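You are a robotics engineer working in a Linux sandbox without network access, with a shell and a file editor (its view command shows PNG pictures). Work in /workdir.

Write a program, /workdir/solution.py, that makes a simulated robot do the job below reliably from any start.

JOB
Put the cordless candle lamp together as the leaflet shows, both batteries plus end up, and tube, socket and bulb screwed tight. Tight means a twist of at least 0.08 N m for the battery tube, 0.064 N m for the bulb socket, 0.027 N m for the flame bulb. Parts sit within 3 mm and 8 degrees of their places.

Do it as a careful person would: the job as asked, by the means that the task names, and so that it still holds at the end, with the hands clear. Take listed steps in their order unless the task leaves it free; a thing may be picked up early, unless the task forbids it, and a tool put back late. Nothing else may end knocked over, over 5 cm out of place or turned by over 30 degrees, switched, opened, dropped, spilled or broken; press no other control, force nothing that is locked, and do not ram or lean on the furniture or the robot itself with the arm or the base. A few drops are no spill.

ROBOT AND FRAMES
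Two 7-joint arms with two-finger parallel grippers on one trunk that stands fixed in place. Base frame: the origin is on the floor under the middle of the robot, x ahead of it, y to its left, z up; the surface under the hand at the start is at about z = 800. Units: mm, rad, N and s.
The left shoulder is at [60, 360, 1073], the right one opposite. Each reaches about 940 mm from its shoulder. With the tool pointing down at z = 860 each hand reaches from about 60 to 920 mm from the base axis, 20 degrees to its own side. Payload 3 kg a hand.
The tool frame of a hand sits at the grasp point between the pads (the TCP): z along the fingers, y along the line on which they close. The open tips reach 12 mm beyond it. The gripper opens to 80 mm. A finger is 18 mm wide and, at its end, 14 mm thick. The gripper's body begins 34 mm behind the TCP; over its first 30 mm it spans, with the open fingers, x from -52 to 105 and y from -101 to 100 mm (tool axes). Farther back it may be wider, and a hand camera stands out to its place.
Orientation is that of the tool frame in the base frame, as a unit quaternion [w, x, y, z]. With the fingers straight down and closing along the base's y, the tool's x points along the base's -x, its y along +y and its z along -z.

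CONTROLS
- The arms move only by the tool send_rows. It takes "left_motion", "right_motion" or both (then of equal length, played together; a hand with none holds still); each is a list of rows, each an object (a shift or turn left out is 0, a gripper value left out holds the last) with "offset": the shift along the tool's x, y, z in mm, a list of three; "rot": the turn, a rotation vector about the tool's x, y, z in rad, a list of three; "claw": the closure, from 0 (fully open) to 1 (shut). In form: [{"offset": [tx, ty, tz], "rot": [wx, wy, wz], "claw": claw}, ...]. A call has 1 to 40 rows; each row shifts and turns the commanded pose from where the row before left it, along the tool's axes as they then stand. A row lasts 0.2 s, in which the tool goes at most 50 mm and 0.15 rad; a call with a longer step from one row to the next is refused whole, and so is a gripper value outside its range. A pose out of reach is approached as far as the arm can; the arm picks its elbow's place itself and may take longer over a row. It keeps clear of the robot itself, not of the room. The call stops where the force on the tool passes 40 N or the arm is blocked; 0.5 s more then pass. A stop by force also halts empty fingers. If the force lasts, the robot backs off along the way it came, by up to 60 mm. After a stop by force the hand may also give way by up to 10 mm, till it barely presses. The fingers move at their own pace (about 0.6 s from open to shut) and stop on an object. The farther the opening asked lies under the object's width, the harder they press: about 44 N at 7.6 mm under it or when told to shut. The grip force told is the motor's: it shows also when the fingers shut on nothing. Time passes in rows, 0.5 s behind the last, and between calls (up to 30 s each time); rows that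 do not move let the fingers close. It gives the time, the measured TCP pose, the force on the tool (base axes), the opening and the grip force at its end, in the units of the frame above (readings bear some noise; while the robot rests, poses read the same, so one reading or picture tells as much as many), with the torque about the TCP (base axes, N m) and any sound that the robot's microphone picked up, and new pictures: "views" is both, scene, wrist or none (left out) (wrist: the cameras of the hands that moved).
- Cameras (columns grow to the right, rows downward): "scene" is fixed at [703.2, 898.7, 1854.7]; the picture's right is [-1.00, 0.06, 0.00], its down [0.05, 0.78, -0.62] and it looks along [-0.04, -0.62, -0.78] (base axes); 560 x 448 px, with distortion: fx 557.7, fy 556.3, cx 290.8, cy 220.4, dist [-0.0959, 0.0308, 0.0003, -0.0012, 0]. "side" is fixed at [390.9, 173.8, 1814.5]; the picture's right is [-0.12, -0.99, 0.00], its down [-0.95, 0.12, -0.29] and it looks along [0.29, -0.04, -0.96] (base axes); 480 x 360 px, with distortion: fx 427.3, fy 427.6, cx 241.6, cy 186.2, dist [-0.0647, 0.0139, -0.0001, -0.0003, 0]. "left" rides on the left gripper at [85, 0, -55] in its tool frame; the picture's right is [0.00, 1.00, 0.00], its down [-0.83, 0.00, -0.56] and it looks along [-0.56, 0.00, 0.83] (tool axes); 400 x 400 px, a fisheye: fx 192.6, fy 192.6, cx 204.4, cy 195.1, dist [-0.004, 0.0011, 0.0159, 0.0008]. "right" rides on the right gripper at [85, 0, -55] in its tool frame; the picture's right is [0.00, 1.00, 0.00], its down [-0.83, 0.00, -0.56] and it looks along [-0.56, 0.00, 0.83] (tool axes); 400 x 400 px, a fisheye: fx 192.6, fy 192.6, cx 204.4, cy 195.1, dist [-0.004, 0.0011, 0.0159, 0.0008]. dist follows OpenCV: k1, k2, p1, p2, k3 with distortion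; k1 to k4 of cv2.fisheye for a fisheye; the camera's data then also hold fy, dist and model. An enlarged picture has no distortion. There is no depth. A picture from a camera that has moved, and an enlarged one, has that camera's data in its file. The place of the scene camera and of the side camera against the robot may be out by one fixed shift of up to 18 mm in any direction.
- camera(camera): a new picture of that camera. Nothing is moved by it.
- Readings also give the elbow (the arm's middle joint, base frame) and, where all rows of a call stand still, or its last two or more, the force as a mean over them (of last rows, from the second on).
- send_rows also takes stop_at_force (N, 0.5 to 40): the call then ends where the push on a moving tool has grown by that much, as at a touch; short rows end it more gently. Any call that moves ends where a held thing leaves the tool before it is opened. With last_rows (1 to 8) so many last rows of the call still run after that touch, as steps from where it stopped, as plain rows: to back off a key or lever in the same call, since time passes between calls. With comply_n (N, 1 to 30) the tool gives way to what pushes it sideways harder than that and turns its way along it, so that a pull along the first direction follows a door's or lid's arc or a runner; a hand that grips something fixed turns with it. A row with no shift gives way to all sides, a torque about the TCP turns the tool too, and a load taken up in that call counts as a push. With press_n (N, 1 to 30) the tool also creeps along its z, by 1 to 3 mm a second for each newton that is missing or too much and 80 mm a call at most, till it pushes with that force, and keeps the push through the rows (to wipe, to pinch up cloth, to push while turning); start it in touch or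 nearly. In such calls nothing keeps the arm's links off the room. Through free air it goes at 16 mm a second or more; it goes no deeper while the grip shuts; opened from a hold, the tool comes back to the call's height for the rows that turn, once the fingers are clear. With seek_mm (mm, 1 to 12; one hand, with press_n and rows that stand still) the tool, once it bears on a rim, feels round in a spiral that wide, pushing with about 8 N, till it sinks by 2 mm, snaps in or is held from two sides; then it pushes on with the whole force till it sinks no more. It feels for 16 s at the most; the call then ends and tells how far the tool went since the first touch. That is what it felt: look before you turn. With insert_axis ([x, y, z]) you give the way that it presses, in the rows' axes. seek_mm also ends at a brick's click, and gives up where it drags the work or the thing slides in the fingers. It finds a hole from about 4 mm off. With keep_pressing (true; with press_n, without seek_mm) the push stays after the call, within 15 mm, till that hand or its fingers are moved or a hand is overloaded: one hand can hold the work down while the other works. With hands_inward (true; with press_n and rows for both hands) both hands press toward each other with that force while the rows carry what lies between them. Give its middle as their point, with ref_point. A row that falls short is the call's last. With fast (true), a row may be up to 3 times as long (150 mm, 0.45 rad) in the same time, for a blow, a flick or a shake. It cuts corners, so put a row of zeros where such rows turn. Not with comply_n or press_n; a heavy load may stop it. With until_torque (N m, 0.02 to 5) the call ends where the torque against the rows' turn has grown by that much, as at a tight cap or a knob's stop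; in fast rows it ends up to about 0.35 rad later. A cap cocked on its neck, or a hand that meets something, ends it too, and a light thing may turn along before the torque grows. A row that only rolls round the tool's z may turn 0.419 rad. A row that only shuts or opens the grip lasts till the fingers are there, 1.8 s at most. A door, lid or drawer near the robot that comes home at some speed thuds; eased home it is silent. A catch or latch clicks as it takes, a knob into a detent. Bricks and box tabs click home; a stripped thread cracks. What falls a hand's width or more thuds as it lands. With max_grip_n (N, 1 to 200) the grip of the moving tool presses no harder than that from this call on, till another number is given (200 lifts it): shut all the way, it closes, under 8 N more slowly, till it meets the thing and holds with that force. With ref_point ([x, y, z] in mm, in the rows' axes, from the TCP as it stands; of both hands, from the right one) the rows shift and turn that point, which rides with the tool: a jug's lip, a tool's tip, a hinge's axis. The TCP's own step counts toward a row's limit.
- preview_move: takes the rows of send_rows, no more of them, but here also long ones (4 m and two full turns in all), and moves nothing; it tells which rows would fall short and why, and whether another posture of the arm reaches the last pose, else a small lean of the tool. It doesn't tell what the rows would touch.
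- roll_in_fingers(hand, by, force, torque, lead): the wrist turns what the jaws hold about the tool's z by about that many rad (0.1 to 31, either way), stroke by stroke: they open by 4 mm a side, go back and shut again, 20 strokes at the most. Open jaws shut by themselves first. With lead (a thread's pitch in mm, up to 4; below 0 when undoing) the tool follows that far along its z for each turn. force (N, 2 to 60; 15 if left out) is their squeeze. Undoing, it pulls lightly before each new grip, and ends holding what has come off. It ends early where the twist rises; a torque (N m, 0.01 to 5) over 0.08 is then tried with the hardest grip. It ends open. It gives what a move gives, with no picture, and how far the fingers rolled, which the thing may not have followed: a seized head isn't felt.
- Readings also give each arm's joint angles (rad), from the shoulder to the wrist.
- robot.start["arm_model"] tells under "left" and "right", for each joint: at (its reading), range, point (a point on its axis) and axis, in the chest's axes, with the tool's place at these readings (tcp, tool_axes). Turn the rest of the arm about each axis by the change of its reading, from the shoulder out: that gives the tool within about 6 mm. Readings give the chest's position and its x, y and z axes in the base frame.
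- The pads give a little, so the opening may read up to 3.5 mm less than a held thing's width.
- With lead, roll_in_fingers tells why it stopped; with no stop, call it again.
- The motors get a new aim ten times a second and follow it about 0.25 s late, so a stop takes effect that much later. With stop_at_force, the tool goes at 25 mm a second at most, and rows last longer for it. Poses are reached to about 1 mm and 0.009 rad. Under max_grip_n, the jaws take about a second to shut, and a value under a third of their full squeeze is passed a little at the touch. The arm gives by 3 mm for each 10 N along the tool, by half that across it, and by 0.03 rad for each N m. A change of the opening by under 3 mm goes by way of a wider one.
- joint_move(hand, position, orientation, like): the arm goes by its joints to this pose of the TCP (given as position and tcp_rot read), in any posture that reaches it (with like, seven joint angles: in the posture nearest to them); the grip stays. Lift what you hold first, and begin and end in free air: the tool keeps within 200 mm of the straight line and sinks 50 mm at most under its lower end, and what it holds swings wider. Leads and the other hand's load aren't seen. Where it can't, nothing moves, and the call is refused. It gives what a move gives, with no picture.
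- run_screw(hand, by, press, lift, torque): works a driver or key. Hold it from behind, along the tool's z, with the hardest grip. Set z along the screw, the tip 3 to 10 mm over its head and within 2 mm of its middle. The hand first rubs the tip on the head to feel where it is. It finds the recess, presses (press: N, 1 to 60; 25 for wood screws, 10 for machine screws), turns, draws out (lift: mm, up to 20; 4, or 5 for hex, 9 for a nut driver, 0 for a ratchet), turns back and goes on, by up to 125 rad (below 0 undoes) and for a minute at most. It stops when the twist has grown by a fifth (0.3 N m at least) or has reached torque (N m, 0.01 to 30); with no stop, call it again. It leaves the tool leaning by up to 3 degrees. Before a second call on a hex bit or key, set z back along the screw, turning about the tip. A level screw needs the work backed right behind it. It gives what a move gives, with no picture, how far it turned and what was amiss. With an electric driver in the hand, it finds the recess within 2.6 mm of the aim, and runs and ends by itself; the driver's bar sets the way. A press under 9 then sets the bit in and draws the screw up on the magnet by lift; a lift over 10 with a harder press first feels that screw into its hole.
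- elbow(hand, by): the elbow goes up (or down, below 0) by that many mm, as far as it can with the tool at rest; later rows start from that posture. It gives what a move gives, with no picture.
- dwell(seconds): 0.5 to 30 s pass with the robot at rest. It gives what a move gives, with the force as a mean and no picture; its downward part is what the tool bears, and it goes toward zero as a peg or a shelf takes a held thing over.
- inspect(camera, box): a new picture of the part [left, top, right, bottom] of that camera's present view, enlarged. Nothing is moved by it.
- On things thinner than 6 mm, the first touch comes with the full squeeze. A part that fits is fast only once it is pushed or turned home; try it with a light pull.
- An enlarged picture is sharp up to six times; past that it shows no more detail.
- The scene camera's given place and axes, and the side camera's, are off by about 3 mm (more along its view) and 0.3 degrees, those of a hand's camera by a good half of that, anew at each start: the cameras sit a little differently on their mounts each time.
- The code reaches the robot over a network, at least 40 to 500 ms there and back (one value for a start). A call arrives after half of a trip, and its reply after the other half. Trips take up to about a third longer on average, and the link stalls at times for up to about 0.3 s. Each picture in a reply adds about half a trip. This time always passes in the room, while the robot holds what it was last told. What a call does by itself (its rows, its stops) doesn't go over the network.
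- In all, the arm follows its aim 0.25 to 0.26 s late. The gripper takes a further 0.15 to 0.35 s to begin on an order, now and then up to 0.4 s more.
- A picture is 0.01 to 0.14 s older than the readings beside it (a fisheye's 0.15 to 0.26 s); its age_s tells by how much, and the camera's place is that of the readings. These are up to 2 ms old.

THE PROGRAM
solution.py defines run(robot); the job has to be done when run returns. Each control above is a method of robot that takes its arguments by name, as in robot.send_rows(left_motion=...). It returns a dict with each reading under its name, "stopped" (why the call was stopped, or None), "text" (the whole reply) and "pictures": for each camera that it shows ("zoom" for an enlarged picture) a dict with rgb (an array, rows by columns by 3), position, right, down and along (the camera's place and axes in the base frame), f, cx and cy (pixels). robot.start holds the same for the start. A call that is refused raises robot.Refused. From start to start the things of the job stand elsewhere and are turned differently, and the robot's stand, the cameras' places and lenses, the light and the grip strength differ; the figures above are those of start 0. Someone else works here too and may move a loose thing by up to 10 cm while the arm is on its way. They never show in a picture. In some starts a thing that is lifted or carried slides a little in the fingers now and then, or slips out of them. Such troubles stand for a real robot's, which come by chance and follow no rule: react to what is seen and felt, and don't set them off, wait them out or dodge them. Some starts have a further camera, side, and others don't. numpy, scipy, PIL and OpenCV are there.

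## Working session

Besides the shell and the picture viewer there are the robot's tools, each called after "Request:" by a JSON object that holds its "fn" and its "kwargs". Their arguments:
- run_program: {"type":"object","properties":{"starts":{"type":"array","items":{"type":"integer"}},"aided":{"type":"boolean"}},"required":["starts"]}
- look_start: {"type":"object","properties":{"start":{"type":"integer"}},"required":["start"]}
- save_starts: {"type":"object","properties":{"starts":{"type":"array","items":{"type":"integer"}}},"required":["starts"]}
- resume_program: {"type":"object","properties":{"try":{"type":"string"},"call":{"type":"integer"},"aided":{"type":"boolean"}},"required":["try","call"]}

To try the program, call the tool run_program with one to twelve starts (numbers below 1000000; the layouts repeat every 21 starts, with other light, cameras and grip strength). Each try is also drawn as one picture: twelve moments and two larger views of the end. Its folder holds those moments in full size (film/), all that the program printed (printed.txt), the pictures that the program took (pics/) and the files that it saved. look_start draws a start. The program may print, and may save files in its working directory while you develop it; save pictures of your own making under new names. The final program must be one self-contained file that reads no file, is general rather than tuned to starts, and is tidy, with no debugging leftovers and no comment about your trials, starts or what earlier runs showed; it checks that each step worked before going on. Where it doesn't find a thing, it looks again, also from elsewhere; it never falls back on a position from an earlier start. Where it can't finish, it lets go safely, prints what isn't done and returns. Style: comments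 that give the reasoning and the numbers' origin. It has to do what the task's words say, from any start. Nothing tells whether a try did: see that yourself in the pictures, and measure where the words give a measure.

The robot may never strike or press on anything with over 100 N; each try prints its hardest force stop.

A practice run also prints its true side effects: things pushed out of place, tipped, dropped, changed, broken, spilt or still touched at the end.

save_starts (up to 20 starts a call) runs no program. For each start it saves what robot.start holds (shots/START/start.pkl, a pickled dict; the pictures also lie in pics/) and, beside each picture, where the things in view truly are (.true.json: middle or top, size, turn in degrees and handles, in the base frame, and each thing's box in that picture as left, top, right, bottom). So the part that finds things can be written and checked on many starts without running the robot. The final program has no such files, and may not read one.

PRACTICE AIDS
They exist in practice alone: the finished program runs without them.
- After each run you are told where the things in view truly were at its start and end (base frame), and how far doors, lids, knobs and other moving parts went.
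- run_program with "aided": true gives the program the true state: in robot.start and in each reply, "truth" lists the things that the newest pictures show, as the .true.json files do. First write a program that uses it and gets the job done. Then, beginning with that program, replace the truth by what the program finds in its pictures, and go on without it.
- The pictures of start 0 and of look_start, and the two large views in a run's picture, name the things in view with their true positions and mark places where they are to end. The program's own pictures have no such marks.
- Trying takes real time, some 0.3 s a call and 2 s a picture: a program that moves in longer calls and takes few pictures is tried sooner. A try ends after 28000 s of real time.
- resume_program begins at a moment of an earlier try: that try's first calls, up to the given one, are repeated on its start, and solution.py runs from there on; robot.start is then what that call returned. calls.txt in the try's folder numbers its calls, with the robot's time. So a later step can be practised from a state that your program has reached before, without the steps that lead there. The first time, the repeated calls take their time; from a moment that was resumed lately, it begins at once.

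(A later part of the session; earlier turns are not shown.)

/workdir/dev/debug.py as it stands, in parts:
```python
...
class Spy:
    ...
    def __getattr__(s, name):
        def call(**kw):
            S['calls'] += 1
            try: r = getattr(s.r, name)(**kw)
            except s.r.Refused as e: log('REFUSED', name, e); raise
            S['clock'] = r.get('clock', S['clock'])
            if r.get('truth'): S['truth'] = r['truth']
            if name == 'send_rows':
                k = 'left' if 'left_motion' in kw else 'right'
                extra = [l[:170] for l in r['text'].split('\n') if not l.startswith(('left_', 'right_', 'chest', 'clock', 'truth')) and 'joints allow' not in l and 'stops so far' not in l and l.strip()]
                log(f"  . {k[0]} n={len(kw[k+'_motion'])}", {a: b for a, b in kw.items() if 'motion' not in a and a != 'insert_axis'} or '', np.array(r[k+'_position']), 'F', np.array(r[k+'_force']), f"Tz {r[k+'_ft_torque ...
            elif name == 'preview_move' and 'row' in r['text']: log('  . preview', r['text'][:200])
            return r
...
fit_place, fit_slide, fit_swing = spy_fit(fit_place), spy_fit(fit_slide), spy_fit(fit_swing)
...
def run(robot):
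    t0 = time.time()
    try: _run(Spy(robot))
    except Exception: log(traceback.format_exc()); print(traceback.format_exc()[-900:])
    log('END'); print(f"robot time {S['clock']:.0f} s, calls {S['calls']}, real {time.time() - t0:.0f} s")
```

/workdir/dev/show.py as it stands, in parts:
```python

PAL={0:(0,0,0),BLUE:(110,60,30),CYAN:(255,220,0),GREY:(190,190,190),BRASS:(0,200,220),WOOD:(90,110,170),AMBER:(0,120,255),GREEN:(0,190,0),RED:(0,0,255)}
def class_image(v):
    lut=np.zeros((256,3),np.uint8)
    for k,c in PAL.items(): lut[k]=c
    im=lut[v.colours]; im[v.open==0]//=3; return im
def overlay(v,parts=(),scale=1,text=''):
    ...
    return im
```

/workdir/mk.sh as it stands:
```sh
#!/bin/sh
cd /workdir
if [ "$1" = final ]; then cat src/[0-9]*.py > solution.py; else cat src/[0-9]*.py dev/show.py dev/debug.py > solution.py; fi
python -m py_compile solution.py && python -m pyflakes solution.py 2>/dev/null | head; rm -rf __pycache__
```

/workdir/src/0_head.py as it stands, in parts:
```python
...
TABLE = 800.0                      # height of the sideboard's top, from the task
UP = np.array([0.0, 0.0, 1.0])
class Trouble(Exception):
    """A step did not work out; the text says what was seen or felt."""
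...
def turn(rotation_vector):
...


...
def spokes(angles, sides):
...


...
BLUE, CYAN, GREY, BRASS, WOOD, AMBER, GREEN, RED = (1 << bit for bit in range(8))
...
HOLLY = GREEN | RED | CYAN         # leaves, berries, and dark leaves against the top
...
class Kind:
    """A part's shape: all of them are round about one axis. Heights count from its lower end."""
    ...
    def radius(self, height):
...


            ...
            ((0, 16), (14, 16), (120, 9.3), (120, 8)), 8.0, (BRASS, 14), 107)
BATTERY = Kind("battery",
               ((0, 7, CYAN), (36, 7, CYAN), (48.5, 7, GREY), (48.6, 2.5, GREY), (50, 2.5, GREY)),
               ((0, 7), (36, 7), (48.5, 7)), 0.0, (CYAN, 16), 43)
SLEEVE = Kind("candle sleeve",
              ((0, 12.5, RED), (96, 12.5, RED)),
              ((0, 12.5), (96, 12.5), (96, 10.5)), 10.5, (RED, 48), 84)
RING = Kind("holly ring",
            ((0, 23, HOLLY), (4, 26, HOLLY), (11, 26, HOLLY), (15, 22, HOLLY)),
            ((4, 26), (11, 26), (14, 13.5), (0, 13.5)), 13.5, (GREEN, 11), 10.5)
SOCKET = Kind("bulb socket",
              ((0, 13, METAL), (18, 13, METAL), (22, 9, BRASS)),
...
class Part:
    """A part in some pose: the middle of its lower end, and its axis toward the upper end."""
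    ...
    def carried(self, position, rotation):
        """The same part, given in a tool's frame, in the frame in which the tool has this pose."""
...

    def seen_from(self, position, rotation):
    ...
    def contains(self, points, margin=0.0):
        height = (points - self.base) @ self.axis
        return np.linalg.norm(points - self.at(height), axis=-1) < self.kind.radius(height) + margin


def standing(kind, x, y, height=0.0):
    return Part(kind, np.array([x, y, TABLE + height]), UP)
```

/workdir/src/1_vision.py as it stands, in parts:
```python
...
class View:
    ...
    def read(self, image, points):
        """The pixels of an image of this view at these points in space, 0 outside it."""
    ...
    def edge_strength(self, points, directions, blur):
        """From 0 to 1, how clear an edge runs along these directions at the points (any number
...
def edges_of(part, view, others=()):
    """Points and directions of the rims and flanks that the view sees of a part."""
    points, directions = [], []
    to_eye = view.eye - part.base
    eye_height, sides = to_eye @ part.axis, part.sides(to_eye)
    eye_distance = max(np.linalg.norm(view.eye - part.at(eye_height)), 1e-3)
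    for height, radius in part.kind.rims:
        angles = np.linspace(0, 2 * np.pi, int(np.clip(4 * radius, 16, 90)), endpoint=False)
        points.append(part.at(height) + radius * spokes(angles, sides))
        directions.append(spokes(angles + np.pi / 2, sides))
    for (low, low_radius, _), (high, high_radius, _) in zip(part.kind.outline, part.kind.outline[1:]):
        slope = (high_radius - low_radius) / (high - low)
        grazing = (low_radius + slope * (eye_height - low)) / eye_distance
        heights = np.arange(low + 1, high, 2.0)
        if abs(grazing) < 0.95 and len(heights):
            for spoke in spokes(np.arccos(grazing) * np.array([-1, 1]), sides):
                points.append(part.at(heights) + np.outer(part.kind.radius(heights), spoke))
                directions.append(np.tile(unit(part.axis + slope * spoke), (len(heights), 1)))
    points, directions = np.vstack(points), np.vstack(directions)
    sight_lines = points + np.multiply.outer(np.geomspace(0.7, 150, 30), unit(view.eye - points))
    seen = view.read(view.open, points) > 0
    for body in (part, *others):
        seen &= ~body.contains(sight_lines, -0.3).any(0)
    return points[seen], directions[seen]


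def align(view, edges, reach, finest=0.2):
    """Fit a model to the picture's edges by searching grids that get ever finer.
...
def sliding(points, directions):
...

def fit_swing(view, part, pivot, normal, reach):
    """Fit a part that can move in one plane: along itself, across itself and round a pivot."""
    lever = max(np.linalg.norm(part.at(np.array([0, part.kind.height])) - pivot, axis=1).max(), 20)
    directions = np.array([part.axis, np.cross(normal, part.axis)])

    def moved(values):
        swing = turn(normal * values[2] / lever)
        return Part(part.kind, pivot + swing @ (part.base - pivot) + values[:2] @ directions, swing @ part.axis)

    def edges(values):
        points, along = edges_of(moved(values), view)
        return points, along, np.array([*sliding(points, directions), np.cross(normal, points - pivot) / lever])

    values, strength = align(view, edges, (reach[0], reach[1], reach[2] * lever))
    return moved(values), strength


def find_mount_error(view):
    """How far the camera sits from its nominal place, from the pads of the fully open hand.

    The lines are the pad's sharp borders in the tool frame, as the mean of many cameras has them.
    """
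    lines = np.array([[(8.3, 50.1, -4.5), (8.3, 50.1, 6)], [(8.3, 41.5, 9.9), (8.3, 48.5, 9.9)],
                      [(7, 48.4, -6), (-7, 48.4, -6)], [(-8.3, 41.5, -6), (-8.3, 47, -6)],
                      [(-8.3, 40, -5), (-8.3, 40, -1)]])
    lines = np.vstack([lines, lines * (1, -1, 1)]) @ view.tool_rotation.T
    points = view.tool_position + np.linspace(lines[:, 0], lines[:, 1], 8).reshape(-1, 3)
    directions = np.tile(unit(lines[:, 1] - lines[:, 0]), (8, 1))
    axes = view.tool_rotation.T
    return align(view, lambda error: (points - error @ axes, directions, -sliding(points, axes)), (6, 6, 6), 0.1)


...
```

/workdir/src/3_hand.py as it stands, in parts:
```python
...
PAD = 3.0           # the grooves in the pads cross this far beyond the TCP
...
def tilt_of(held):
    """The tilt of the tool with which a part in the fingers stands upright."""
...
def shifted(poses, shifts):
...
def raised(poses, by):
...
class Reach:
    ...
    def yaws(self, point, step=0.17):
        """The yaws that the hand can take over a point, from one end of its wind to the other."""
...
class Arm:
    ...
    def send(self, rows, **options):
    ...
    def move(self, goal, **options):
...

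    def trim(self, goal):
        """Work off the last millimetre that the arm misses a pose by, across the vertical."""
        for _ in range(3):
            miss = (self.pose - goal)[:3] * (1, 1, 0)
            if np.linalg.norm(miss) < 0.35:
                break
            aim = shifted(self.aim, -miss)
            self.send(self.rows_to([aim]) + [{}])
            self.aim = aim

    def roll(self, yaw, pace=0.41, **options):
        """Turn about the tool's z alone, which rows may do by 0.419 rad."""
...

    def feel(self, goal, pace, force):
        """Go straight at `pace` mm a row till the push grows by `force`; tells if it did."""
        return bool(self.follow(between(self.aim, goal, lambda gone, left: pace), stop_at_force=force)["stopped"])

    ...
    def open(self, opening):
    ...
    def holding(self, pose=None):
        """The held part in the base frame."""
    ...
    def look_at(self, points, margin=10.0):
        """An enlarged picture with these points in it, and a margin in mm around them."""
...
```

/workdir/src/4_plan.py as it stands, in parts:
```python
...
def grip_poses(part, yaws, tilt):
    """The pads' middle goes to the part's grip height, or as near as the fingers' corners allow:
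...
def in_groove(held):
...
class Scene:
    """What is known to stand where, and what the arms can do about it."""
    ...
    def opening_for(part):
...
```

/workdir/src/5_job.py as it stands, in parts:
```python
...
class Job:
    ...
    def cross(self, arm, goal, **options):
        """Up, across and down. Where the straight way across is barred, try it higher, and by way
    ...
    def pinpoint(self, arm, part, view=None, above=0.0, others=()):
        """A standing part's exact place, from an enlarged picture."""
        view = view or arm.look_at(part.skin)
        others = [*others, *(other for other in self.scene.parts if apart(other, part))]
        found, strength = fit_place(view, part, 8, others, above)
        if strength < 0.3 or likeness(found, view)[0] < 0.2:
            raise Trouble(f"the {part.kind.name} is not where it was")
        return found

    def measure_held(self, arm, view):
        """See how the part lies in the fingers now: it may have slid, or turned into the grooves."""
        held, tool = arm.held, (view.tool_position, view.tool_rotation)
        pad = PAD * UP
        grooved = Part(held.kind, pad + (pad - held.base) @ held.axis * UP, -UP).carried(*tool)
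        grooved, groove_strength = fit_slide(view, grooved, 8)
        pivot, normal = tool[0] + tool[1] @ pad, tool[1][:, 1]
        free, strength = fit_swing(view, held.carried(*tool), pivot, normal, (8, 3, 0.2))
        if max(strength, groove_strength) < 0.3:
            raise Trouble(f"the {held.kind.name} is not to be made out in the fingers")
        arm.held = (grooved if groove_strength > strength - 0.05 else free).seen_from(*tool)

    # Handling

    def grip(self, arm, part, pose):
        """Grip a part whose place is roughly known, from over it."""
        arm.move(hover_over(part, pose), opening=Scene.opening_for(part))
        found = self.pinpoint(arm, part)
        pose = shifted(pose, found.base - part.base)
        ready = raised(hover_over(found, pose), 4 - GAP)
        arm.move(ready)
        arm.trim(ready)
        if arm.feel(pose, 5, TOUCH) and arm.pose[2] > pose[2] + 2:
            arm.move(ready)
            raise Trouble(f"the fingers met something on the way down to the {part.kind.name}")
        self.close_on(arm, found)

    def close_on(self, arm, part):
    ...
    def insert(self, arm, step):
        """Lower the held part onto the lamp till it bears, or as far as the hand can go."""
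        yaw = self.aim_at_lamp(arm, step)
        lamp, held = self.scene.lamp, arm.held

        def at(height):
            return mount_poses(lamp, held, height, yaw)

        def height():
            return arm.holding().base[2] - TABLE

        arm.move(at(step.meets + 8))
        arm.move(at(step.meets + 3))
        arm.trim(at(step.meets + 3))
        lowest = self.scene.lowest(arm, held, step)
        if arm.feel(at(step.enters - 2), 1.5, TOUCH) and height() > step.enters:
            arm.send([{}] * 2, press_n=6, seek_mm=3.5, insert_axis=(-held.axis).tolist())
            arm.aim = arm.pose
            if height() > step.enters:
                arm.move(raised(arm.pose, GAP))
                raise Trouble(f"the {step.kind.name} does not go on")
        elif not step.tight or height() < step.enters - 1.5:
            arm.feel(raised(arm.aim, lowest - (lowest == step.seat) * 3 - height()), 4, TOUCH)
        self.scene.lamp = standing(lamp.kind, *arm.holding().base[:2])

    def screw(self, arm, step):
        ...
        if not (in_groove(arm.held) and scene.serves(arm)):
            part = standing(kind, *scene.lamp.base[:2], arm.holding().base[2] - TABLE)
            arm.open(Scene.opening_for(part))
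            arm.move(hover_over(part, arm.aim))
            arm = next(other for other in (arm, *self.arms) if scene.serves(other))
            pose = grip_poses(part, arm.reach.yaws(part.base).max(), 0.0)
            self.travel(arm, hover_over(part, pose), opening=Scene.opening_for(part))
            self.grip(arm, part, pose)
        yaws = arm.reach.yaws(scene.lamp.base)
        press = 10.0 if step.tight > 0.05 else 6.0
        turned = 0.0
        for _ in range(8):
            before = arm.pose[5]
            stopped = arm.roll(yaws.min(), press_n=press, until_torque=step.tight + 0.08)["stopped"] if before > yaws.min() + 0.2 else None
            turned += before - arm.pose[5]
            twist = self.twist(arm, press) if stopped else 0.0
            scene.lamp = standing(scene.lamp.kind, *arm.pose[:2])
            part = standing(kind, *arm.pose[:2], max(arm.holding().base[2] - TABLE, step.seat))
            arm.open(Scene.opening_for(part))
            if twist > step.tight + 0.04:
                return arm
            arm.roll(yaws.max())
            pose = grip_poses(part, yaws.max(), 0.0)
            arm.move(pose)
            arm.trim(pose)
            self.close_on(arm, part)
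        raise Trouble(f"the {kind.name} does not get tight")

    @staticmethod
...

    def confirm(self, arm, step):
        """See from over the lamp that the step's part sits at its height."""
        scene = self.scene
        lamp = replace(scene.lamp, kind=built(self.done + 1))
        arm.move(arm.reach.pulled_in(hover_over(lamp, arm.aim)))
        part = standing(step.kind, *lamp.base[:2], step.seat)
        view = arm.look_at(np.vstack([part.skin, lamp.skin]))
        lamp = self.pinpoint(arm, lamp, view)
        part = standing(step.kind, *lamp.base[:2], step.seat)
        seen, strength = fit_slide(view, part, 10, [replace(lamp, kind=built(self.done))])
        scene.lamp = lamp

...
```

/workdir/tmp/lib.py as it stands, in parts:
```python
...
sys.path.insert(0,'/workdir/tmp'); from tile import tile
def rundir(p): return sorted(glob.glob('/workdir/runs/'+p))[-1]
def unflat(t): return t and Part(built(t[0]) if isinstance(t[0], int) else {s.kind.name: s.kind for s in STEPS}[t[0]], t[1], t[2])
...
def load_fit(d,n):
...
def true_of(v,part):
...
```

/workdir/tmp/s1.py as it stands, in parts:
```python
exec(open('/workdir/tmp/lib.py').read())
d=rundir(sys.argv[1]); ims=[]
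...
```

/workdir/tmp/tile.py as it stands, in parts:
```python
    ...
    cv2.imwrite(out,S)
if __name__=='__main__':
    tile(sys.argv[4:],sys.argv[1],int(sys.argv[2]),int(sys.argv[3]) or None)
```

View /workdir/tmp/a.png

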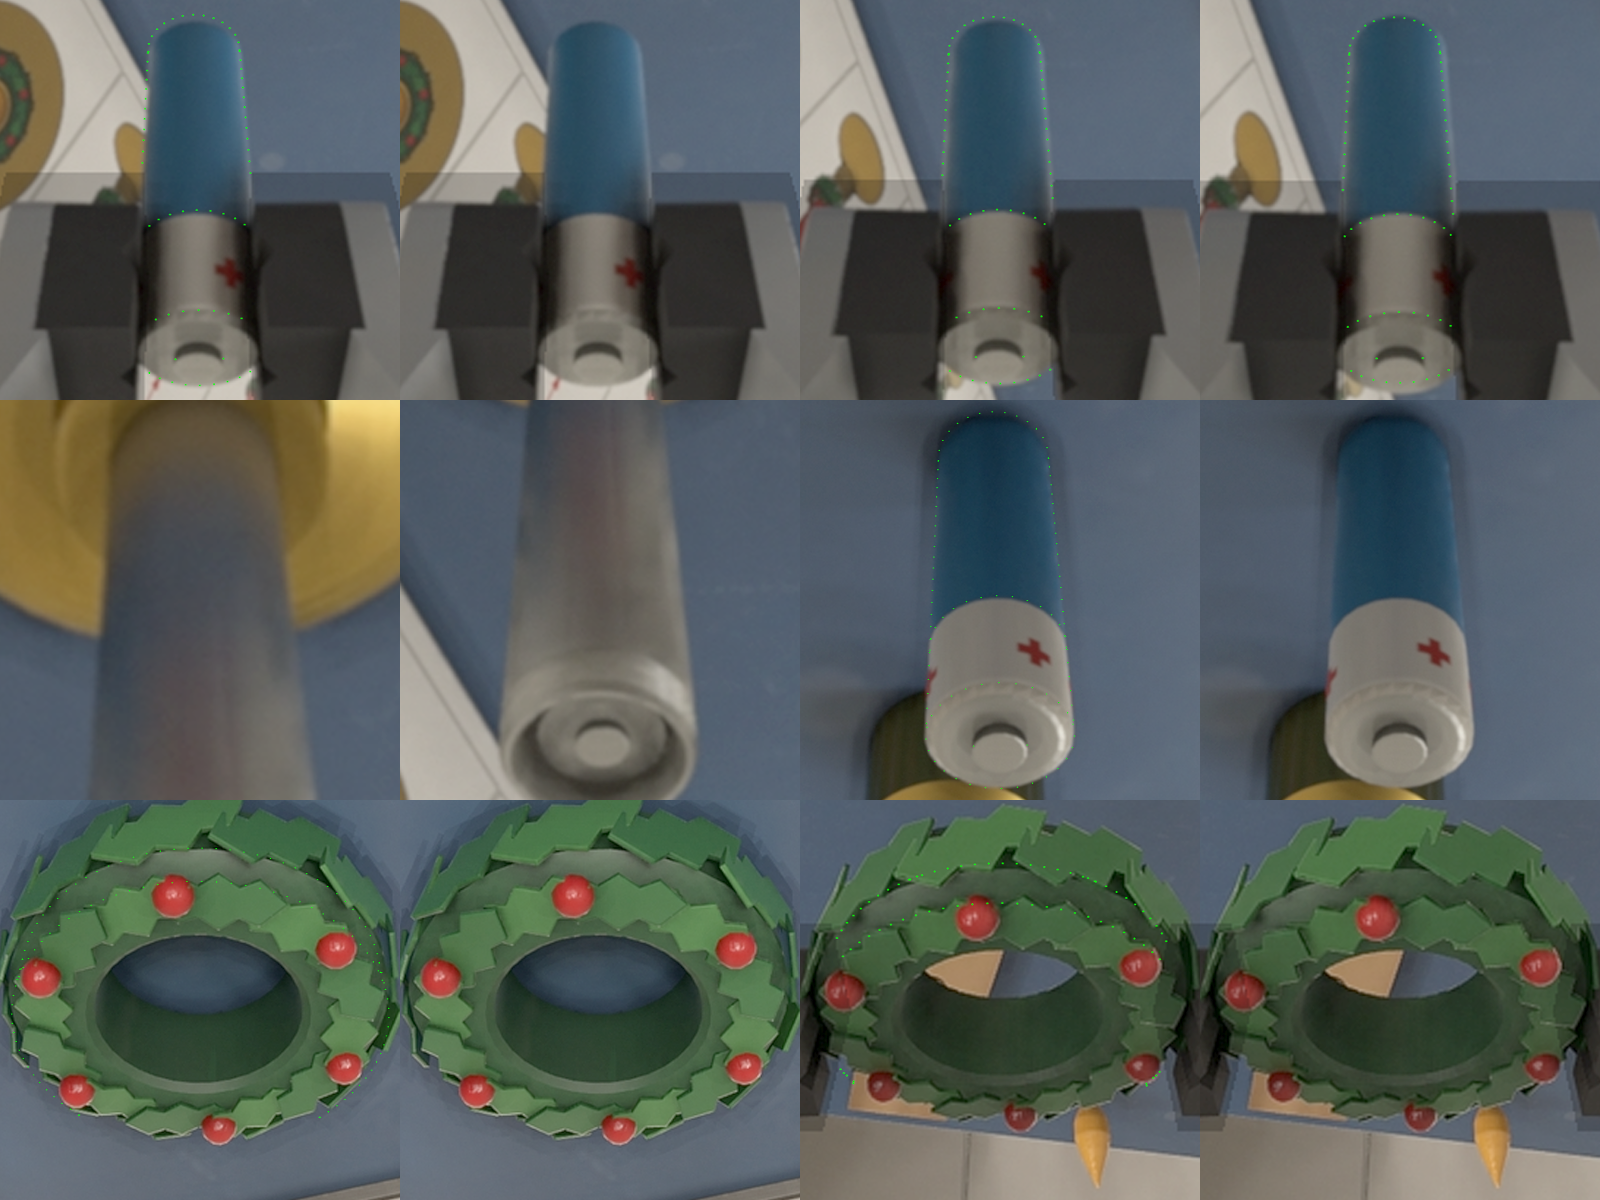

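```bash
cd /workdir && cat > tmp/scan.py <<'EOF'
exec(open('/workdir/tmp/lib.py').read())
from scipy.ndimage import maximum_filter
def scan(items,R,H,half=None):
    out=np.zeros((len(H),len(R)))
    for v,part in items:
        sides=part.sides(v.eye-part.base)
        ang=np.linspace(0,2*np.pi,72,endpoint=False) if half is None else np.linspace(-1.2,1.2,36)+half*np.pi
        sp=spokes(ang,sides); di=spokes(ang+np.pi/2,sides)
        for i,h in enumerate(H):
            pts=part.at(h)+R[:,None,None]*sp
            out[i]+=v.edge_strength(pts,di,1.2).mean(1)
    out/=len(items); pk=np.argwhere((out==maximum_filter(out,7))); pk=sorted(pk,key=lambda p:-out[tuple(p)])[:7]
    return ' '.join(f'(h{H[i]:.1f} r{R[j]:.1f}: {out[i,j]:.2f})' for i,j in pk)
def items_for(pattern,name,fn='fit_place',truth=False):
    its=[]
    for d in sorted(glob.glob('/workdir/runs/'+pattern)):
        for f in sorted(glob.glob(d+'/f*.pkl')):
            F=pickle.load(open(f,'rb'))
            if F['f']==fn and F['part'][0]==name:
                v,p,fd,a=load_fit(d,int(f[-7:-4])); t,mid=true_of(v,fd)
                if t is None: continue
                if truth: fd=fd.shifted((t['centre']-mid)*(1,1,0))
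                elif np.linalg.norm((t['centre']-mid)[:2])>1.5: continue
                its.append((v,fd))
    return its
if __name__=='__main__':
    its=items_for('017*','holly ring',truth=True); print(len(its))
    for half in (None,0,1): print(half,scan(its,np.arange(10,28,.15),np.arange(-3,20,.15),half))
    its=items_for('017*','battery'); print(len(its))
    for half in (None,0,1): print(half,scan(its,np.arange(1.5,9,.1),np.arange(-3,53,.15),half))
EOF
python tmp/scan.py
```

```text
4
None (h14.8 r13.5: 0.55) (h14.5 r26.1: 0.40) (h13.8 r25.8: 0.39) (h16.0 r14.4: 0.38) (h17.4 r15.4: 0.33) (h16.3 r23.7: 0.33) (h17.1 r23.4: 0.32)
0 (h14.5 r13.3: 0.59) (h14.5 r26.1: 0.40) (h12.6 r24.9: 0.38) (h19.9 r17.8: 0.31) (h16.9 r27.7: 0.30) (h6.7 r20.8: 0.28) (h2.5 r27.6: 0.27)
1 (h14.8 r13.5: 0.60) (h14.8 r25.9: 0.41) (h15.4 r25.0: 0.41) (h16.9 r23.2: 0.40) (h16.3 r23.7: 0.40) (h18.0 r21.9: 0.39) (h19.0 r20.5: 0.39)
4
None (h47.8 r7.2: 0.60) (h49.0 r6.3: 0.60) (h50.2 r2.6: 0.54) (h36.6 r7.2: 0.48) (h51.4 r3.8: 0.39) (h50.7 r4.5: 0.36) (h50.1 r5.3: 0.34)
0 (h36.1 r7.0: 0.77) (h49.9 r2.4: 0.76) (h48.7 r2.5: 0.61) (h48.9 r6.1: 0.59) (h47.4 r2.8: 0.39) (h48.1 r7.5: 0.38) (h48.7 r4.0: 0.32)
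1 (h48.1 r7.1: 0.77) (h50.8 r4.4: 0.55) (h52.9 r2.1: 0.50) (h50.4 r2.5: 0.37) (h25.6 r1.5: 0.32) (h46.0 r1.5: 0.31) (h40.6 r1.5: 0.25)
```

```bash
cd /workdir && python - <<'EOF'
h=open('src/0_head.py').read()
a=h.index('BATTERY = Kind('); b=h.index('SLEEVE = Kind(')
h=h[:a]+'''BATTERY = Kind("battery",
               ((0, 6.3, CYAN), (1, 7.1, CYAN), (36, 7.1, CYAN), (48, 7.1, GREY), (48.9, 6.1, GREY), (49, 2.5, GREY),
                (50, 2.5, GREY)),
               ((1, 7.1), (36, 7.1), (48, 7.1), (50, 2.5)), 0.0, (CYAN, 16), 43)
'''+h[b:]
a=h.index('RING = Kind('); b=h.index('SOCKET = Kind(')
h=h[:a]+'''RING = Kind("holly ring",
            ((0, 26, HOLLY), (14.6, 26, HOLLY)),
            ((14.6, 26), (14.6, 13.45), (0, 13.45)), 13.45, (GREEN, 11), 10.5)
'''+h[b:]
h=h.replace('''        return np.linalg.norm(points - self.at(height), axis=-1) < self.kind.radius(height) + margin
''','''        return np.linalg.norm(points - self.at(height), axis=-1) < self.kind.radius(height) + margin

    def blocks(self, points):
        """Whether these points lie well within the part's wall, not in its bore."""
        off_axis = np.linalg.norm(np.cross(points - self.base, self.axis), axis=-1)
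        return self.contains(points, -0.3) & (off_axis > self.kind.bore + 0.3 * (self.kind.bore > 0))
''')
open('src/0_head.py','w').write(h)
v=open('src/1_vision.py').read()
v=v.replace("seen &= ~body.contains(sight_lines, -0.3).any(0)","seen &= ~body.blocks(sight_lines).any(0)")
v=v.replace("np.geomspace(0.7, 150, 30)","np.geomspace(0.7, 150, 70)")
a=v.index('def fit_swing('); b=v.index('def find_mount_error(')
v=v[:a]+'''def fit_swing(view, part, height, normal, reach, angle):
    """Shift a part along itself and swing it about `normal`, round the point at some height."""
    pivot, lever = part.at(height), max(height, part.kind.widest)

    def moved(values):
        swing = turn(normal * values[1] / lever)
        return Part(part.kind, pivot + swing @ (part.base - pivot + values[0] * part.axis), swing @ part.axis)

    def edges(values):
        points, along = edges_of(moved(values), view)
        return points, along, np.array([*sliding(points, [moved(values).axis]), np.cross(normal, points - pivot) / lever])

    values, strength = align(view, edges, (reach, angle * lever))
    return moved(values), strength


'''+v[b:]
open('src/1_vision.py','w').write(v)

k=open('src/3_hand.py').read()
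a=k.index('    def trim('); b=k.index('    def feel(')
k=k[:a]+'''    def roll(self, yaw, pace=0.41, press=None, torque=None):
        """Turn the upright tool about its z, which rows may do by 0.419 rad. Tells whether the
        torque grew by so much."""
        count = max(int(np.ceil(abs(self.aim[5] - yaw) / pace)), 1)
        rows = [{"rot": [0, 0, (self.aim[5] - yaw) / count]} for _ in range(count)]
        if press is None:
            rows[0]["offset"] = [0, 0, self.aim[2] - self.pose[2]]
            reply = self.send(rows + [{}])
        else:
            reply = self.send(rows + [{}], press_n=press, until_torque=torque)
        # A press leaves the commanded pose deeper than the real one, by 0.6 mm for each N.
        self.aim = self.pose if reply["stopped"] else raised(self.pose, -0.6 * (press or 0))
        return "torque" in (reply["stopped"] or "")

'''+k[b:]
open('src/3_hand.py','w').write(k)

p=open('src/5_job.py').read()
p=p.replace("        arm.trim(ready)\n","").replace("        arm.trim(at(step.meets + 3))\n","")
a=p.index('    def measure_held('); b=p.index('    # Handling')
p=p[:a]+'''    def measure_held(self, arm, view):
        """See how the part lies in the fingers now. It may have slid along itself or turned into
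        the grooves; that it has swung some other way has to show clearly to be believed."""
        tool = view.tool_position, view.tool_rotation
        held = arm.held
        height = (PAD * UP - held.base) @ held.axis
        guesses = [held]
        if not in_groove(held) and abs(tilt_of(held)) < 0.4:
            guesses.append(Part(held.kind, (PAD + height) * UP, -UP))
        fits = [fit_slide(view, guess.carried(*tool), 8) for guess in guesses]
        swung, strength = fit_swing(view, held.carried(*tool), height, tool[1][:, 1], 8, 0.25)
        part, strength = max([*fits, (swung, strength - 0.05)], key=lambda fit: fit[1])
        if strength < 0.22:
            raise Trouble(f"the {held.kind.name} is not to be made out in the fingers")
        arm.held = part.seen_from(*tool)

'''+p[b:]
a=p.index('        yaws = arm.reach.yaws(scene.lamp.base)\n        press'); b=p.index('    def confirm(')
p=p[:a]+'''        yaws = arm.reach.yaws(scene.lamp.base)
        # The press holds the foot on the table against the twist: 0.02 N m for each N.
        press, twist = 120 * step.tight + 3, step.tight + 0.07
        for _ in range(9):
            # A quick stroke also feels the foot's inertia, so a slow one has the last word.
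            tight = (arm.roll(yaws.min(), press=press, torque=twist)
                     and arm.roll(max(arm.aim[5] - 0.8, yaws.min() - 0.2), 0.08, press, twist))
            if np.linalg.norm((arm.pose[:3] - scene.lamp.base)[:2]) > 2:
                scene.lamp = standing(scene.lamp.kind, *arm.pose[:2])
            part = standing(kind, *scene.lamp.base[:2], max(arm.holding().base[2] - TABLE, step.seat))
            arm.open(Scene.opening_for(part))
            if tight:
                return arm
            arm.roll(yaws.max())
            arm.move(grip_poses(part, yaws.max(), 0.0))
            self.close_on(arm, part)
        arm.open(Scene.opening_for(part))
        raise Trouble(f"the {kind.name} does not get tight")

'''+p[b:]
p=p.replace('''        part = standing(step.kind, *lamp.base[:2], step.seat)
        view = arm.look_at(np.vstack([part.skin, lamp.skin]))
''','''        view = arm.look_at(lamp.skin)
''')
p=p.replace("seek_mm=3.5","seek_mm=3")
open('src/5_job.py','w').write(p)
d=open('dev/debug.py').read()
d=d.replace("'row' in r['text']","'every row is' not in r['text']")
open('dev/debug.py','w').write(d)
EOF
./mk.sh; grep -n "can_follow" -A6 src/3_hand.py | head -12
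```

```text
209:    def can_follow(self, poses):
210-        """Ask the robot itself. A third of the poses tell as much as all."""
211-        poses = poses[::-1][::max(3, len(poses) // 39 + 1)][::-1]
212-        reply = self.robot.preview_move(**{f"{self.side}_motion": self.rows_to(poses)})
213-        return "row" not in str(reply.get(f"{self.side} hand would fall short"))
214-
215-    def follow(self, poses, opening=None, **options):
```

Request:
{"fn": "run_program", "kwargs": {"starts": [2,5,10,15,7,9], "aided": true}}

```text
start 2: the program ran to its end; ended at 74 s after 37 calls; force stops 0; side effects: none; picture: runs/018_start2/film.png
truly, at the start (base frame, mm): weighted lamp foot middle [726.0, 51.0, 820.0], turned -175.0 degrees; battery middle [662.0, -234.0, 825.0], turned -30.0 degrees; battery middle [820.0, -227.0, 825.0], turned -5.0 degrees; candle sleeve middle [767.0, -52.0, 848.0], turned -21.0 degrees; holly ring middle [723.0, 359.0, 808.0], turned 109.0 degrees; battery tube middle [636.0, 73.0, 860.0], turned -145.0 degrees; bulb socket middle [647.0, 175.0, 811.0], turned 56.0 degrees; flame bulb middle [684.0, -64.0, 829.0], turned 52.0 degrees; drilled parts block middle [730.0, -200.0, 810.0], turned -90.0 degrees
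truly, at the end (base frame, mm): weighted lamp foot middle [726.0, 51.0, 820.0], turned -175.0 degrees; battery middle [662.0, -234.0, 825.0], turned -30.0 degrees; battery middle [820.0, -227.0, 825.0], turned -5.0 degrees; candle sleeve middle [767.0, -52.0, 848.0], turned -21.0 degrees; holly ring middle [723.0, 359.0, 808.0], turned 109.0 degrees; battery tube middle [726.0, 51.0, 893.0], turned 76.0 degrees; bulb socket middle [647.0, 175.0, 811.0], turned 56.0 degrees; flame bulb middle [684.0, -64.0, 829.0], turned 52.0 degrees; drilled parts block middle [730.0, -200.0, 810.0], turned -90.0 degrees; leaflet middle [889.0, 320.0, 933.0], turned -90.0 degrees; top wrapping sideboard drawer middle [724.0, 350.0, 630.0], slid to 0.0 (shut 0.0, open 308.0)
truly, parts that move: top wrapping sideboard drawer slides from 0 (shut) to 308 (open) mm: 0 at the start, 0 to 0 on the way, 0 at the end
in g
    try: return f(self, *a, **k)
                ~^^^^^^^^^^^^^^^
  File "solution.py", line 1458, in add
    arm = self.screw(arm, step)
  File "solution.py", line 1568, in g
    try: return f(self, *a, **k)
                ~^^^^^^^^^^^^^^^
  File "solution.py", line 1437, in screw
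    arm.roll(yaws.max())
    ~~~~~~~~^^^^^^^^^^^^
  File "solution.py", line 921, in roll
    reply = self.send(rows + [{}])
  File "solution.py", line 864, in send
    reply = self.robot.send_rows(**{f"{self.side}_motion": rows}, **options)
  File "solution.py", line 1517, in call
    try: r = getattr(s.r, name)(**kw)
             ~~~~~~~~~~~~~~~~~~^^^^^^
    return self._answer()
           ~~~~~~~~~~~~^^
Refused: row 1 steps farther than a row can; nothing moved

robot time 74 s, calls 37, real 113 s

start 5: the program ran to its end; ended at 71 s after 39 calls; force stops 0; side effects: none; picture: runs/018_start5/film.png
truly, at the start (base frame, mm): weighted lamp foot middle [694.0, -80.0, 820.0], turned 140.0 degrees; battery middle [606.0, -380.0, 825.0], turned 35.0 degrees; battery middle [757.0, -235.0, 825.0], turned 28.0 degrees; candle sleeve middle [598.0, -8.0, 848.0], turned -86.0 degrees; holly ring middle [582.0, -133.0, 808.0], turned -93.0 degrees; battery tube middle [578.0, 98.0, 860.0], turned -167.0 degrees; bulb socket middle [641.0, 187.0, 811.0], turned 104.0 degrees; flame bulb middle [596.0, -207.0, 829.0], turned 53.0 degrees; leaflet middle [787.0, 229.0, 933.0], turned -88.0 degrees; drilled parts block middle [680.0, -300.0, 810.0], turned -90.0 degrees; top wrapping sideboard drawer middle [674.0, 250.0, 630.0], slid to 0.0 (shut 0.0, open 308.0)
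truly, at the end (base frame, mm): weighted lamp foot middle [694.0, -79.0, 820.0], turned 139.0 degrees; battery middle [606.0, -380.0, 825.0], turned 35.0 degrees; battery middle [757.0, -235.0, 825.0], turned 28.0 degrees; candle sleeve middle [598.0, -8.0, 848.0], turned -86.0 degrees; holly ring middle [582.0, -133.0, 808.0], turned -93.0 degrees; battery tube middle [694.0, -79.0, 893.0], turned 28.0 degrees; bulb socket middle [641.0, 187.0, 811.0], turned 104.0 degrees; flame bulb middle [596.0, -207.0, 829.0], turned 53.0 degrees; drilled parts block middle [680.0, -300.0, 810.0], turned -90.0 degrees; leaflet middle [787.0, 229.0, 933.0], turned -88.0 degrees; tissue box middle [729.0, 601.0, 836.0], turned -72.0 degrees
truly, parts that move: top wrapping sideboard drawer slides from 0 (shut) to 308 (open) mm: 0 at the start, 0 to 0 on the way, 0 at the end
in g
    try: return f(self, *a, **k)
                ~^^^^^^^^^^^^^^^
  File "solution.py", line 1458, in add
    arm = self.screw(arm, step)
  File "solution.py", line 1568, in g
    try: return f(self, *a, **k)
                ~^^^^^^^^^^^^^^^
  File "solution.py", line 1437, in screw
    arm.roll(yaws.max())
    ~~~~~~~~^^^^^^^^^^^^
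  File "solution.py", line 921, in roll
    reply = self.send(rows + [{}])
  File "solution.py", line 864, in send
    reply = self.robot.send_rows(**{f"{self.side}_motion": rows}, **options)
  File "solution.py", line 1517, in call
    try: r = getattr(s.r, name)(**kw)
             ~~~~~~~~~~~~~~~~~~^^^^^^
    return self._answer()
           ~~~~~~~~~~~~^^
Refused: row 1 steps farther than a row can; nothing moved

robot time 71 s, calls 39, real 105 s

start 10: the program ran to its end; ended at 70 s after 39 calls; force stops 0; side effects: none; picture: runs/018_start10/film.png
truly, at the start (base frame, mm): weighted lamp foot middle [713.0, 31.0, 820.0], turned -15.0 degrees; battery middle [631.0, 101.0, 825.0], turned -78.0 degrees; battery middle [857.0, -289.0, 825.0], turned 78.0 degrees; candle sleeve middle [767.0, -93.0, 848.0], turned -59.0 degrees; holly ring middle [650.0, 294.0, 808.0], turned -20.0 degrees; battery tube middle [611.0, -65.0, 860.0], turned 76.0 degrees; bulb socket middle [601.0, 211.0, 811.0], turned 114.0 degrees; flame bulb middle [758.0, -199.0, 829.0], turned -30.0 degrees; drilled parts block middle [680.0, -200.0, 810.0], turned -90.0 degrees; leaflet middle [830.0, 329.0, 933.0], turned -92.0 degrees
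truly, at the end (base frame, mm): weighted lamp foot middle [713.0, 31.0, 820.0], turned -15.0 degrees; battery middle [631.0, 101.0, 825.0], turned -78.0 degrees; battery middle [857.0, -289.0, 825.0], turned 78.0 degrees; candle sleeve middle [767.0, -93.0, 848.0], turned -59.0 degrees; holly ring middle [650.0, 294.0, 808.0], turned -20.0 degrees; battery tube middle [713.0, 31.0, 893.0], turned -71.0 degrees; bulb socket middle [601.0, 211.0, 811.0], turned 114.0 degrees; flame bulb middle [758.0, -199.0, 829.0], turned -30.0 degrees; drilled parts block middle [680.0, -200.0, 810.0], turned -90.0 degrees; leaflet middle [830.0, 329.0, 933.0], turned -92.0 degrees; top wrapping sideboard drawer middle [674.0, 350.0, 630.0], slid to 0.0 (shut 0.0, open 308.0)
truly, parts that move: top wrapping sideboard drawer slides from 0 (shut) to 308 (open) mm: 0 at the start, 0 to 0 on the way, 0 at the end
in g
    try: return f(self, *a, **k)
                ~^^^^^^^^^^^^^^^
  File "solution.py", line 1458, in add
    arm = self.screw(arm, step)
  File "solution.py", line 1568, in g
    try: return f(self, *a, **k)
                ~^^^^^^^^^^^^^^^
  File "solution.py", line 1437, in screw
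    arm.roll(yaws.max())
    ~~~~~~~~^^^^^^^^^^^^
  File "solution.py", line 921, in roll
    reply = self.send(rows + [{}])
  File "solution.py", line 864, in send
    reply = self.robot.send_rows(**{f"{self.side}_motion": rows}, **options)
  File "solution.py", line 1517, in call
    try: r = getattr(s.r, name)(**kw)
             ~~~~~~~~~~~~~~~~~~^^^^^^
    return self._answer()
           ~~~~~~~~~~~~^^
Refused: row 1 steps farther than a row can; nothing moved

robot time 70 s, calls 39, real 102 s

start 15: the program ran to its end; ended at 74 s after 39 calls; force stops 0; side effects: none; picture: runs/018_start15/film.png
truly, at the start (base frame, mm): weighted lamp foot middle [625.0, -90.0, 820.0], turned -174.0 degrees; battery middle [801.0, -314.0, 825.0], turned 17.0 degrees; battery middle [716.0, -61.0, 825.0], turned -36.0 degrees; candle sleeve middle [752.0, -337.0, 848.0], turned -174.0 degrees; holly ring middle [594.0, 164.0, 808.0], turned -160.0 degrees; battery tube middle [743.0, -198.0, 860.0], turned 55.0 degrees; bulb socket middle [668.0, 27.0, 811.0], turned -65.0 degrees; flame bulb middle [816.0, -457.0, 829.0], turned -58.0 degrees; drilled parts block middle [680.0, -350.0, 810.0], turned -90.0 degrees; leaflet middle [829.0, 180.0, 933.0], turned -90.0 degrees; top wrapping sideboard drawer middle [674.0, 200.0, 630.0], slid to 0.0 (shut 0.0, open 308.0)
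truly, at the end (base frame, mm): weighted lamp foot middle [624.0, -90.0, 820.0], turned -174.0 degrees; battery middle [801.0, -314.0, 825.0], turned 17.0 degrees; battery middle [716.0, -61.0, 825.0], turned -36.0 degrees; candle sleeve middle [752.0, -337.0, 848.0], turned -174.0 degrees; holly ring middle [594.0, 164.0, 808.0], turned -160.0 degrees; battery tube middle [624.0, -90.0, 893.0], turned -84.0 degrees; bulb socket middle [668.0, 27.0, 811.0], turned -65.0 degrees; flame bulb middle [816.0, -457.0, 829.0], turned -58.0 degrees; drilled parts block middle [680.0, -350.0, 810.0], turned -90.0 degrees; leaflet middle [829.0, 180.0, 933.0], turned -90.0 degrees; tissue box middle [729.0, 551.0, 836.0], turned -72.0 degrees; top wrapping sideboard drawer middle [674.0, 200.0, 630.0], slid to 0.0 (shut 0.0, open 308.0)
truly, parts that move: top wrapping sideboard drawer slides from 0 (shut) to 308 (open) mm: 0 at the start, 0 to 0 on the way, 0 at the end
in g
    try: return f(self, *a, **k)
                ~^^^^^^^^^^^^^^^
  File "solution.py", line 1458, in add
    arm = self.screw(arm, step)
  File "solution.py", line 1568, in g
    try: return f(self, *a, **k)
                ~^^^^^^^^^^^^^^^
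  File "solution.py", line 1437, in screw
    arm.roll(yaws.max())
    ~~~~~~~~^^^^^^^^^^^^
  File "solution.py", line 921, in roll
    reply = self.send(rows + [{}])
  File "solution.py", line 864, in send
    reply = self.robot.send_rows(**{f"{self.side}_motion": rows}, **options)
  File "solution.py", line 1517, in call
    try: r = getattr(s.r, name)(**kw)
             ~~~~~~~~~~~~~~~~~~^^^^^^
    return self._answer()
           ~~~~~~~~~~~~^^
Refused: row 1 steps farther than a row can; nothing moved

robot time 73 s, calls 39, real 115 s

start 7: the program ran to its end; ended at 161 s after 63 calls; force stops 0; side effects: none; picture: runs/018_start7/film.png
truly, at the start (base frame, mm): weighted lamp foot middle [810.0, -84.0, 820.0], turned 115.0 degrees; battery middle [709.0, -246.0, 825.0], turned -114.0 degrees; battery middle [667.0, -31.0, 825.0], turned -77.0 degrees; candle sleeve middle [907.0, -116.0, 848.0], turned 17.0 degrees; holly ring middle [707.0, 43.0, 808.0], turned 12.0 degrees; battery tube middle [869.0, -213.0, 860.0], turned -43.0 degrees; bulb socket middle [755.0, 113.0, 811.0], turned 96.0 degrees; flame bulb middle [680.0, -285.0, 829.0], turned -154.0 degrees; drilled parts block middle [780.0, -300.0, 810.0], turned -90.0 degrees
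truly, at the end (base frame, mm): weighted lamp foot middle [721.0, -117.0, 820.0], turned -13.0 degrees; battery middle [709.0, -246.0, 825.0], turned -114.0 degrees; battery middle [667.0, -31.0, 825.0], turned -77.0 degrees; candle sleeve middle [907.0, -116.0, 848.0], turned 17.0 degrees; holly ring middle [707.0, 43.0, 808.0], turned 12.0 degrees; battery tube middle [721.0, -117.0, 893.0], turned -95.0 degrees; bulb socket middle [755.0, 113.0, 811.0], turned 96.0 degrees; flame bulb middle [680.0, -285.0, 829.0], turned -154.0 degrees; drilled parts block middle [780.0, -300.0, 810.0], turned -90.0 degrees; leaflet middle [920.0, 234.0, 933.0], turned -90.0 degrees
truly, parts that move: top wrapping sideboard drawer slides from 0 (shut) to 308 (open) mm: 0 at the start, 0 to 0 on the way, 0 at the end; right wrapping sideboard door turns from 0 (shut) to 108 (open) degrees: 0 at the start, 0 to 0 on the way, 0 at the end
in g
    try: return f(self, *a, **k)
                ~^^^^^^^^^^^^^^^
  File "solution.py", line 1458, in add
    arm = self.screw(arm, step)
  File "solution.py", line 1568, in g
    try: return f(self, *a, **k)
                ~^^^^^^^^^^^^^^^
  File "solution.py", line 1437, in screw
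    arm.roll(yaws.max())
    ~~~~~~~~^^^^^^^^^^^^
  File "solution.py", line 921, in roll
    reply = self.send(rows + [{}])
  File "solution.py", line 864, in send
    reply = self.robot.send_rows(**{f"{self.side}_motion": rows}, **options)
  File "solution.py", line 1517, in call
    try: r = getattr(s.r, name)(**kw)
             ~~~~~~~~~~~~~~~~~~^^^^^^
    return self._answer()
           ~~~~~~~~~~~~^^
Refused: row 1 steps farther than a row can; nothing moved

robot time 161 s, calls 63, real 209 s

start 9: the program ran to its end; ended at 118 s after 54 calls; force stops 0; side effects: none; picture: runs/018_start9/film.png
truly, at the start (base frame, mm): weighted lamp foot middle [833.0, -352.0, 820.0], turned -174.0 degrees; battery middle [562.0, -230.0, 825.0], turned 27.0 degrees; battery middle [568.0, -157.0, 825.0], turned -176.0 degrees; candle sleeve middle [585.0, -352.0, 848.0], turned -76.0 degrees; holly ring middle [677.0, -27.0, 808.0], turned -70.0 degrees; battery tube middle [745.0, -129.0, 860.0], turned -25.0 degrees; bulb socket middle [575.0, 118.0, 811.0], turned 106.0 degrees; flame bulb middle [830.0, -233.0, 829.0], turned -112.0 degrees; drilled parts block middle [680.0, -350.0, 810.0], turned -90.0 degrees; leaflet middle [829.0, 170.0, 933.0], turned -91.0 degrees
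truly, at the end (base frame, mm): weighted lamp foot middle [788.0, -361.0, 820.0], turned -153.0 degrees; battery middle [562.0, -230.0, 825.0], turned 27.0 degrees; battery middle [568.0, -157.0, 825.0], turned -176.0 degrees; candle sleeve middle [585.0, -352.0, 848.0], turned -76.0 degrees; holly ring middle [677.0, -27.0, 808.0], turned -70.0 degrees; battery tube middle [788.0, -361.0, 893.0], turned 166.0 degrees; bulb socket middle [575.0, 118.0, 811.0], turned 106.0 degrees; flame bulb middle [830.0, -233.0, 829.0], turned -112.0 degrees; drilled parts block middle [680.0, -350.0, 810.0], turned -90.0 degrees; tissue box middle [729.0, 552.0, 836.0], turned -72.0 degrees
truly, parts that move: top wrapping sideboard drawer slides from 0 (shut) to 308 (open) mm: 0 at the start, 0 to 0 on the way, 0 at the end
in g
    try: return f(self, *a, **k)
                ~^^^^^^^^^^^^^^^
  File "solution.py", line 1458, in add
    arm = self.screw(arm, step)
  File "solution.py", line 1568, in g
    try: return f(self, *a, **k)
                ~^^^^^^^^^^^^^^^
  File "solution.py", line 1437, in screw
    arm.roll(yaws.max())
    ~~~~~~~~^^^^^^^^^^^^
  File "solution.py", line 921, in roll
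    reply = self.send(rows + [{}])
  File "solution.py", line 864, in send
    reply = self.robot.send_rows(**{f"{self.side}_motion": rows}, **options)
  File "solution.py", line 1517, in call
    try: r = getattr(s.r, name)(**kw)
             ~~~~~~~~~~~~~~~~~~^^^^^^
    return self._answer()
           ~~~~~~~~~~~~^^
Refused: row 1 steps farther than a row can; nothing moved

robot time 118 s, calls 54, real 175 s
```

```bash
cd /workdir && python - <<'EOF'
k=open('src/3_hand.py').read()
k=k.replace('''        rows = [{"rot": [0, 0, (self.aim[5] - yaw) / count]} for _ in range(count)]
        if press is None:
            rows[0]["offset"] = [0, 0, self.aim[2] - self.pose[2]]
            reply = self.send(rows + [{}])
''','''        rows = [{"rot": [0, 0, (self.aim[5] - yaw) / count]}] * count
        if press is None:
            reply = self.send([{"offset": [0, 0, self.aim[2] - self.pose[2]]}, *rows, {}])
''')
open('src/3_hand.py','w').write(k)
d=open('dev/debug.py').read()
d=d.replace("print(traceback.format_exc()[-900:])","print('CRASH', traceback.format_exc().splitlines()[-1])")
open('dev/debug.py','w').write(d)
EOF
./mk.sh; grep -v "  \. " runs/018_start7/log.txt | sed -n '10,200p' | grep -v "> add\|> fetch\|> conf\|> screw\|in add" | cut -c1-170 | head -14
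```

```text
 20    31 > place_foot
 24    75 > grip right foot [809.29, -83.53, 832.55, 0.06, -0.16, 3.48]
 26    78 #1 v10 fit_place foot moved [-0.2 -0.9  0. ] s=0.61 like=0.91/1.00 err [-0.4 -0.2  0. ] tilt 0/0 local [-11.5   1.3  66.3] -10.0
 29    84 > set_down right 
 32    93 #2 v11 fit_slide foot moved [-0.  -0.  -1.2] s=0.64 like=0.90/0.80 err [0.7 0.4 0.2] tilt 0/1 local [-5.7 -0.  33.6] -10.1
 32    93 #3 v11 fit_slide foot moved [-0.2 -0.5 -2.8] s=0.28 like=0.21/0.82 err [-0.2 -1.9 -1.2] tilt 10/1 local [ 0.   0.  35.8] 0.0
 32    93 #4 v11 fit_swing foot moved [ 0.1  0.1 -1.2] s=0.64 like=0.90/0.80 err [0.7 0.5 0.2] tilt 0/1 local [-5.9  0.  33.6] -10.4
 37   102 #5 v12 fit_place foot moved [ 0.4 -0.4  0. ] s=0.57 like=0.89/1.00 err [0.7 0.1 0. ] tilt 0/0 local [-11.1   0.   66.3] -10.2
 39   111 > grip right battery tube [869.02, -213.45, 909.95, 0.03, -0.17, 3.31]
 41   113 #6 v14 fit_place battery tube moved [-0.2  0.5  0. ] s=0.62 like=0.83/1.00 err [0.3 0.1 0. ] tilt 0/0 local [-25.1  -0.9 144.7] -9.9
 44   119 > insert right battery tube
 47   128 #7 v15 fit_slide battery tube moved [ 0.  -0.   1.3] s=0.55 like=0.58/0.90 err [ 0.3 -0.4  0.6] tilt 0/0 local [-19.6   0.  108.3] -10.5
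 47   128 #8 v15 fit_slide battery tube moved [-0.1 -0.3 -1.7] s=0.23 like=0.37/0.92 err [-3.  -9.1 -1.6] tilt 10/0 local [ -0.   -0.  113.2] 0.0
 47   128 #9 v15 fit_swing battery tube moved [-0.1 -0.2  1.3] s=0.55 like=0.59/0.90 err [ 0.2 -0.5  0.6] tilt 0/0 local [-19.5  -0.  108.3] -10.4
```

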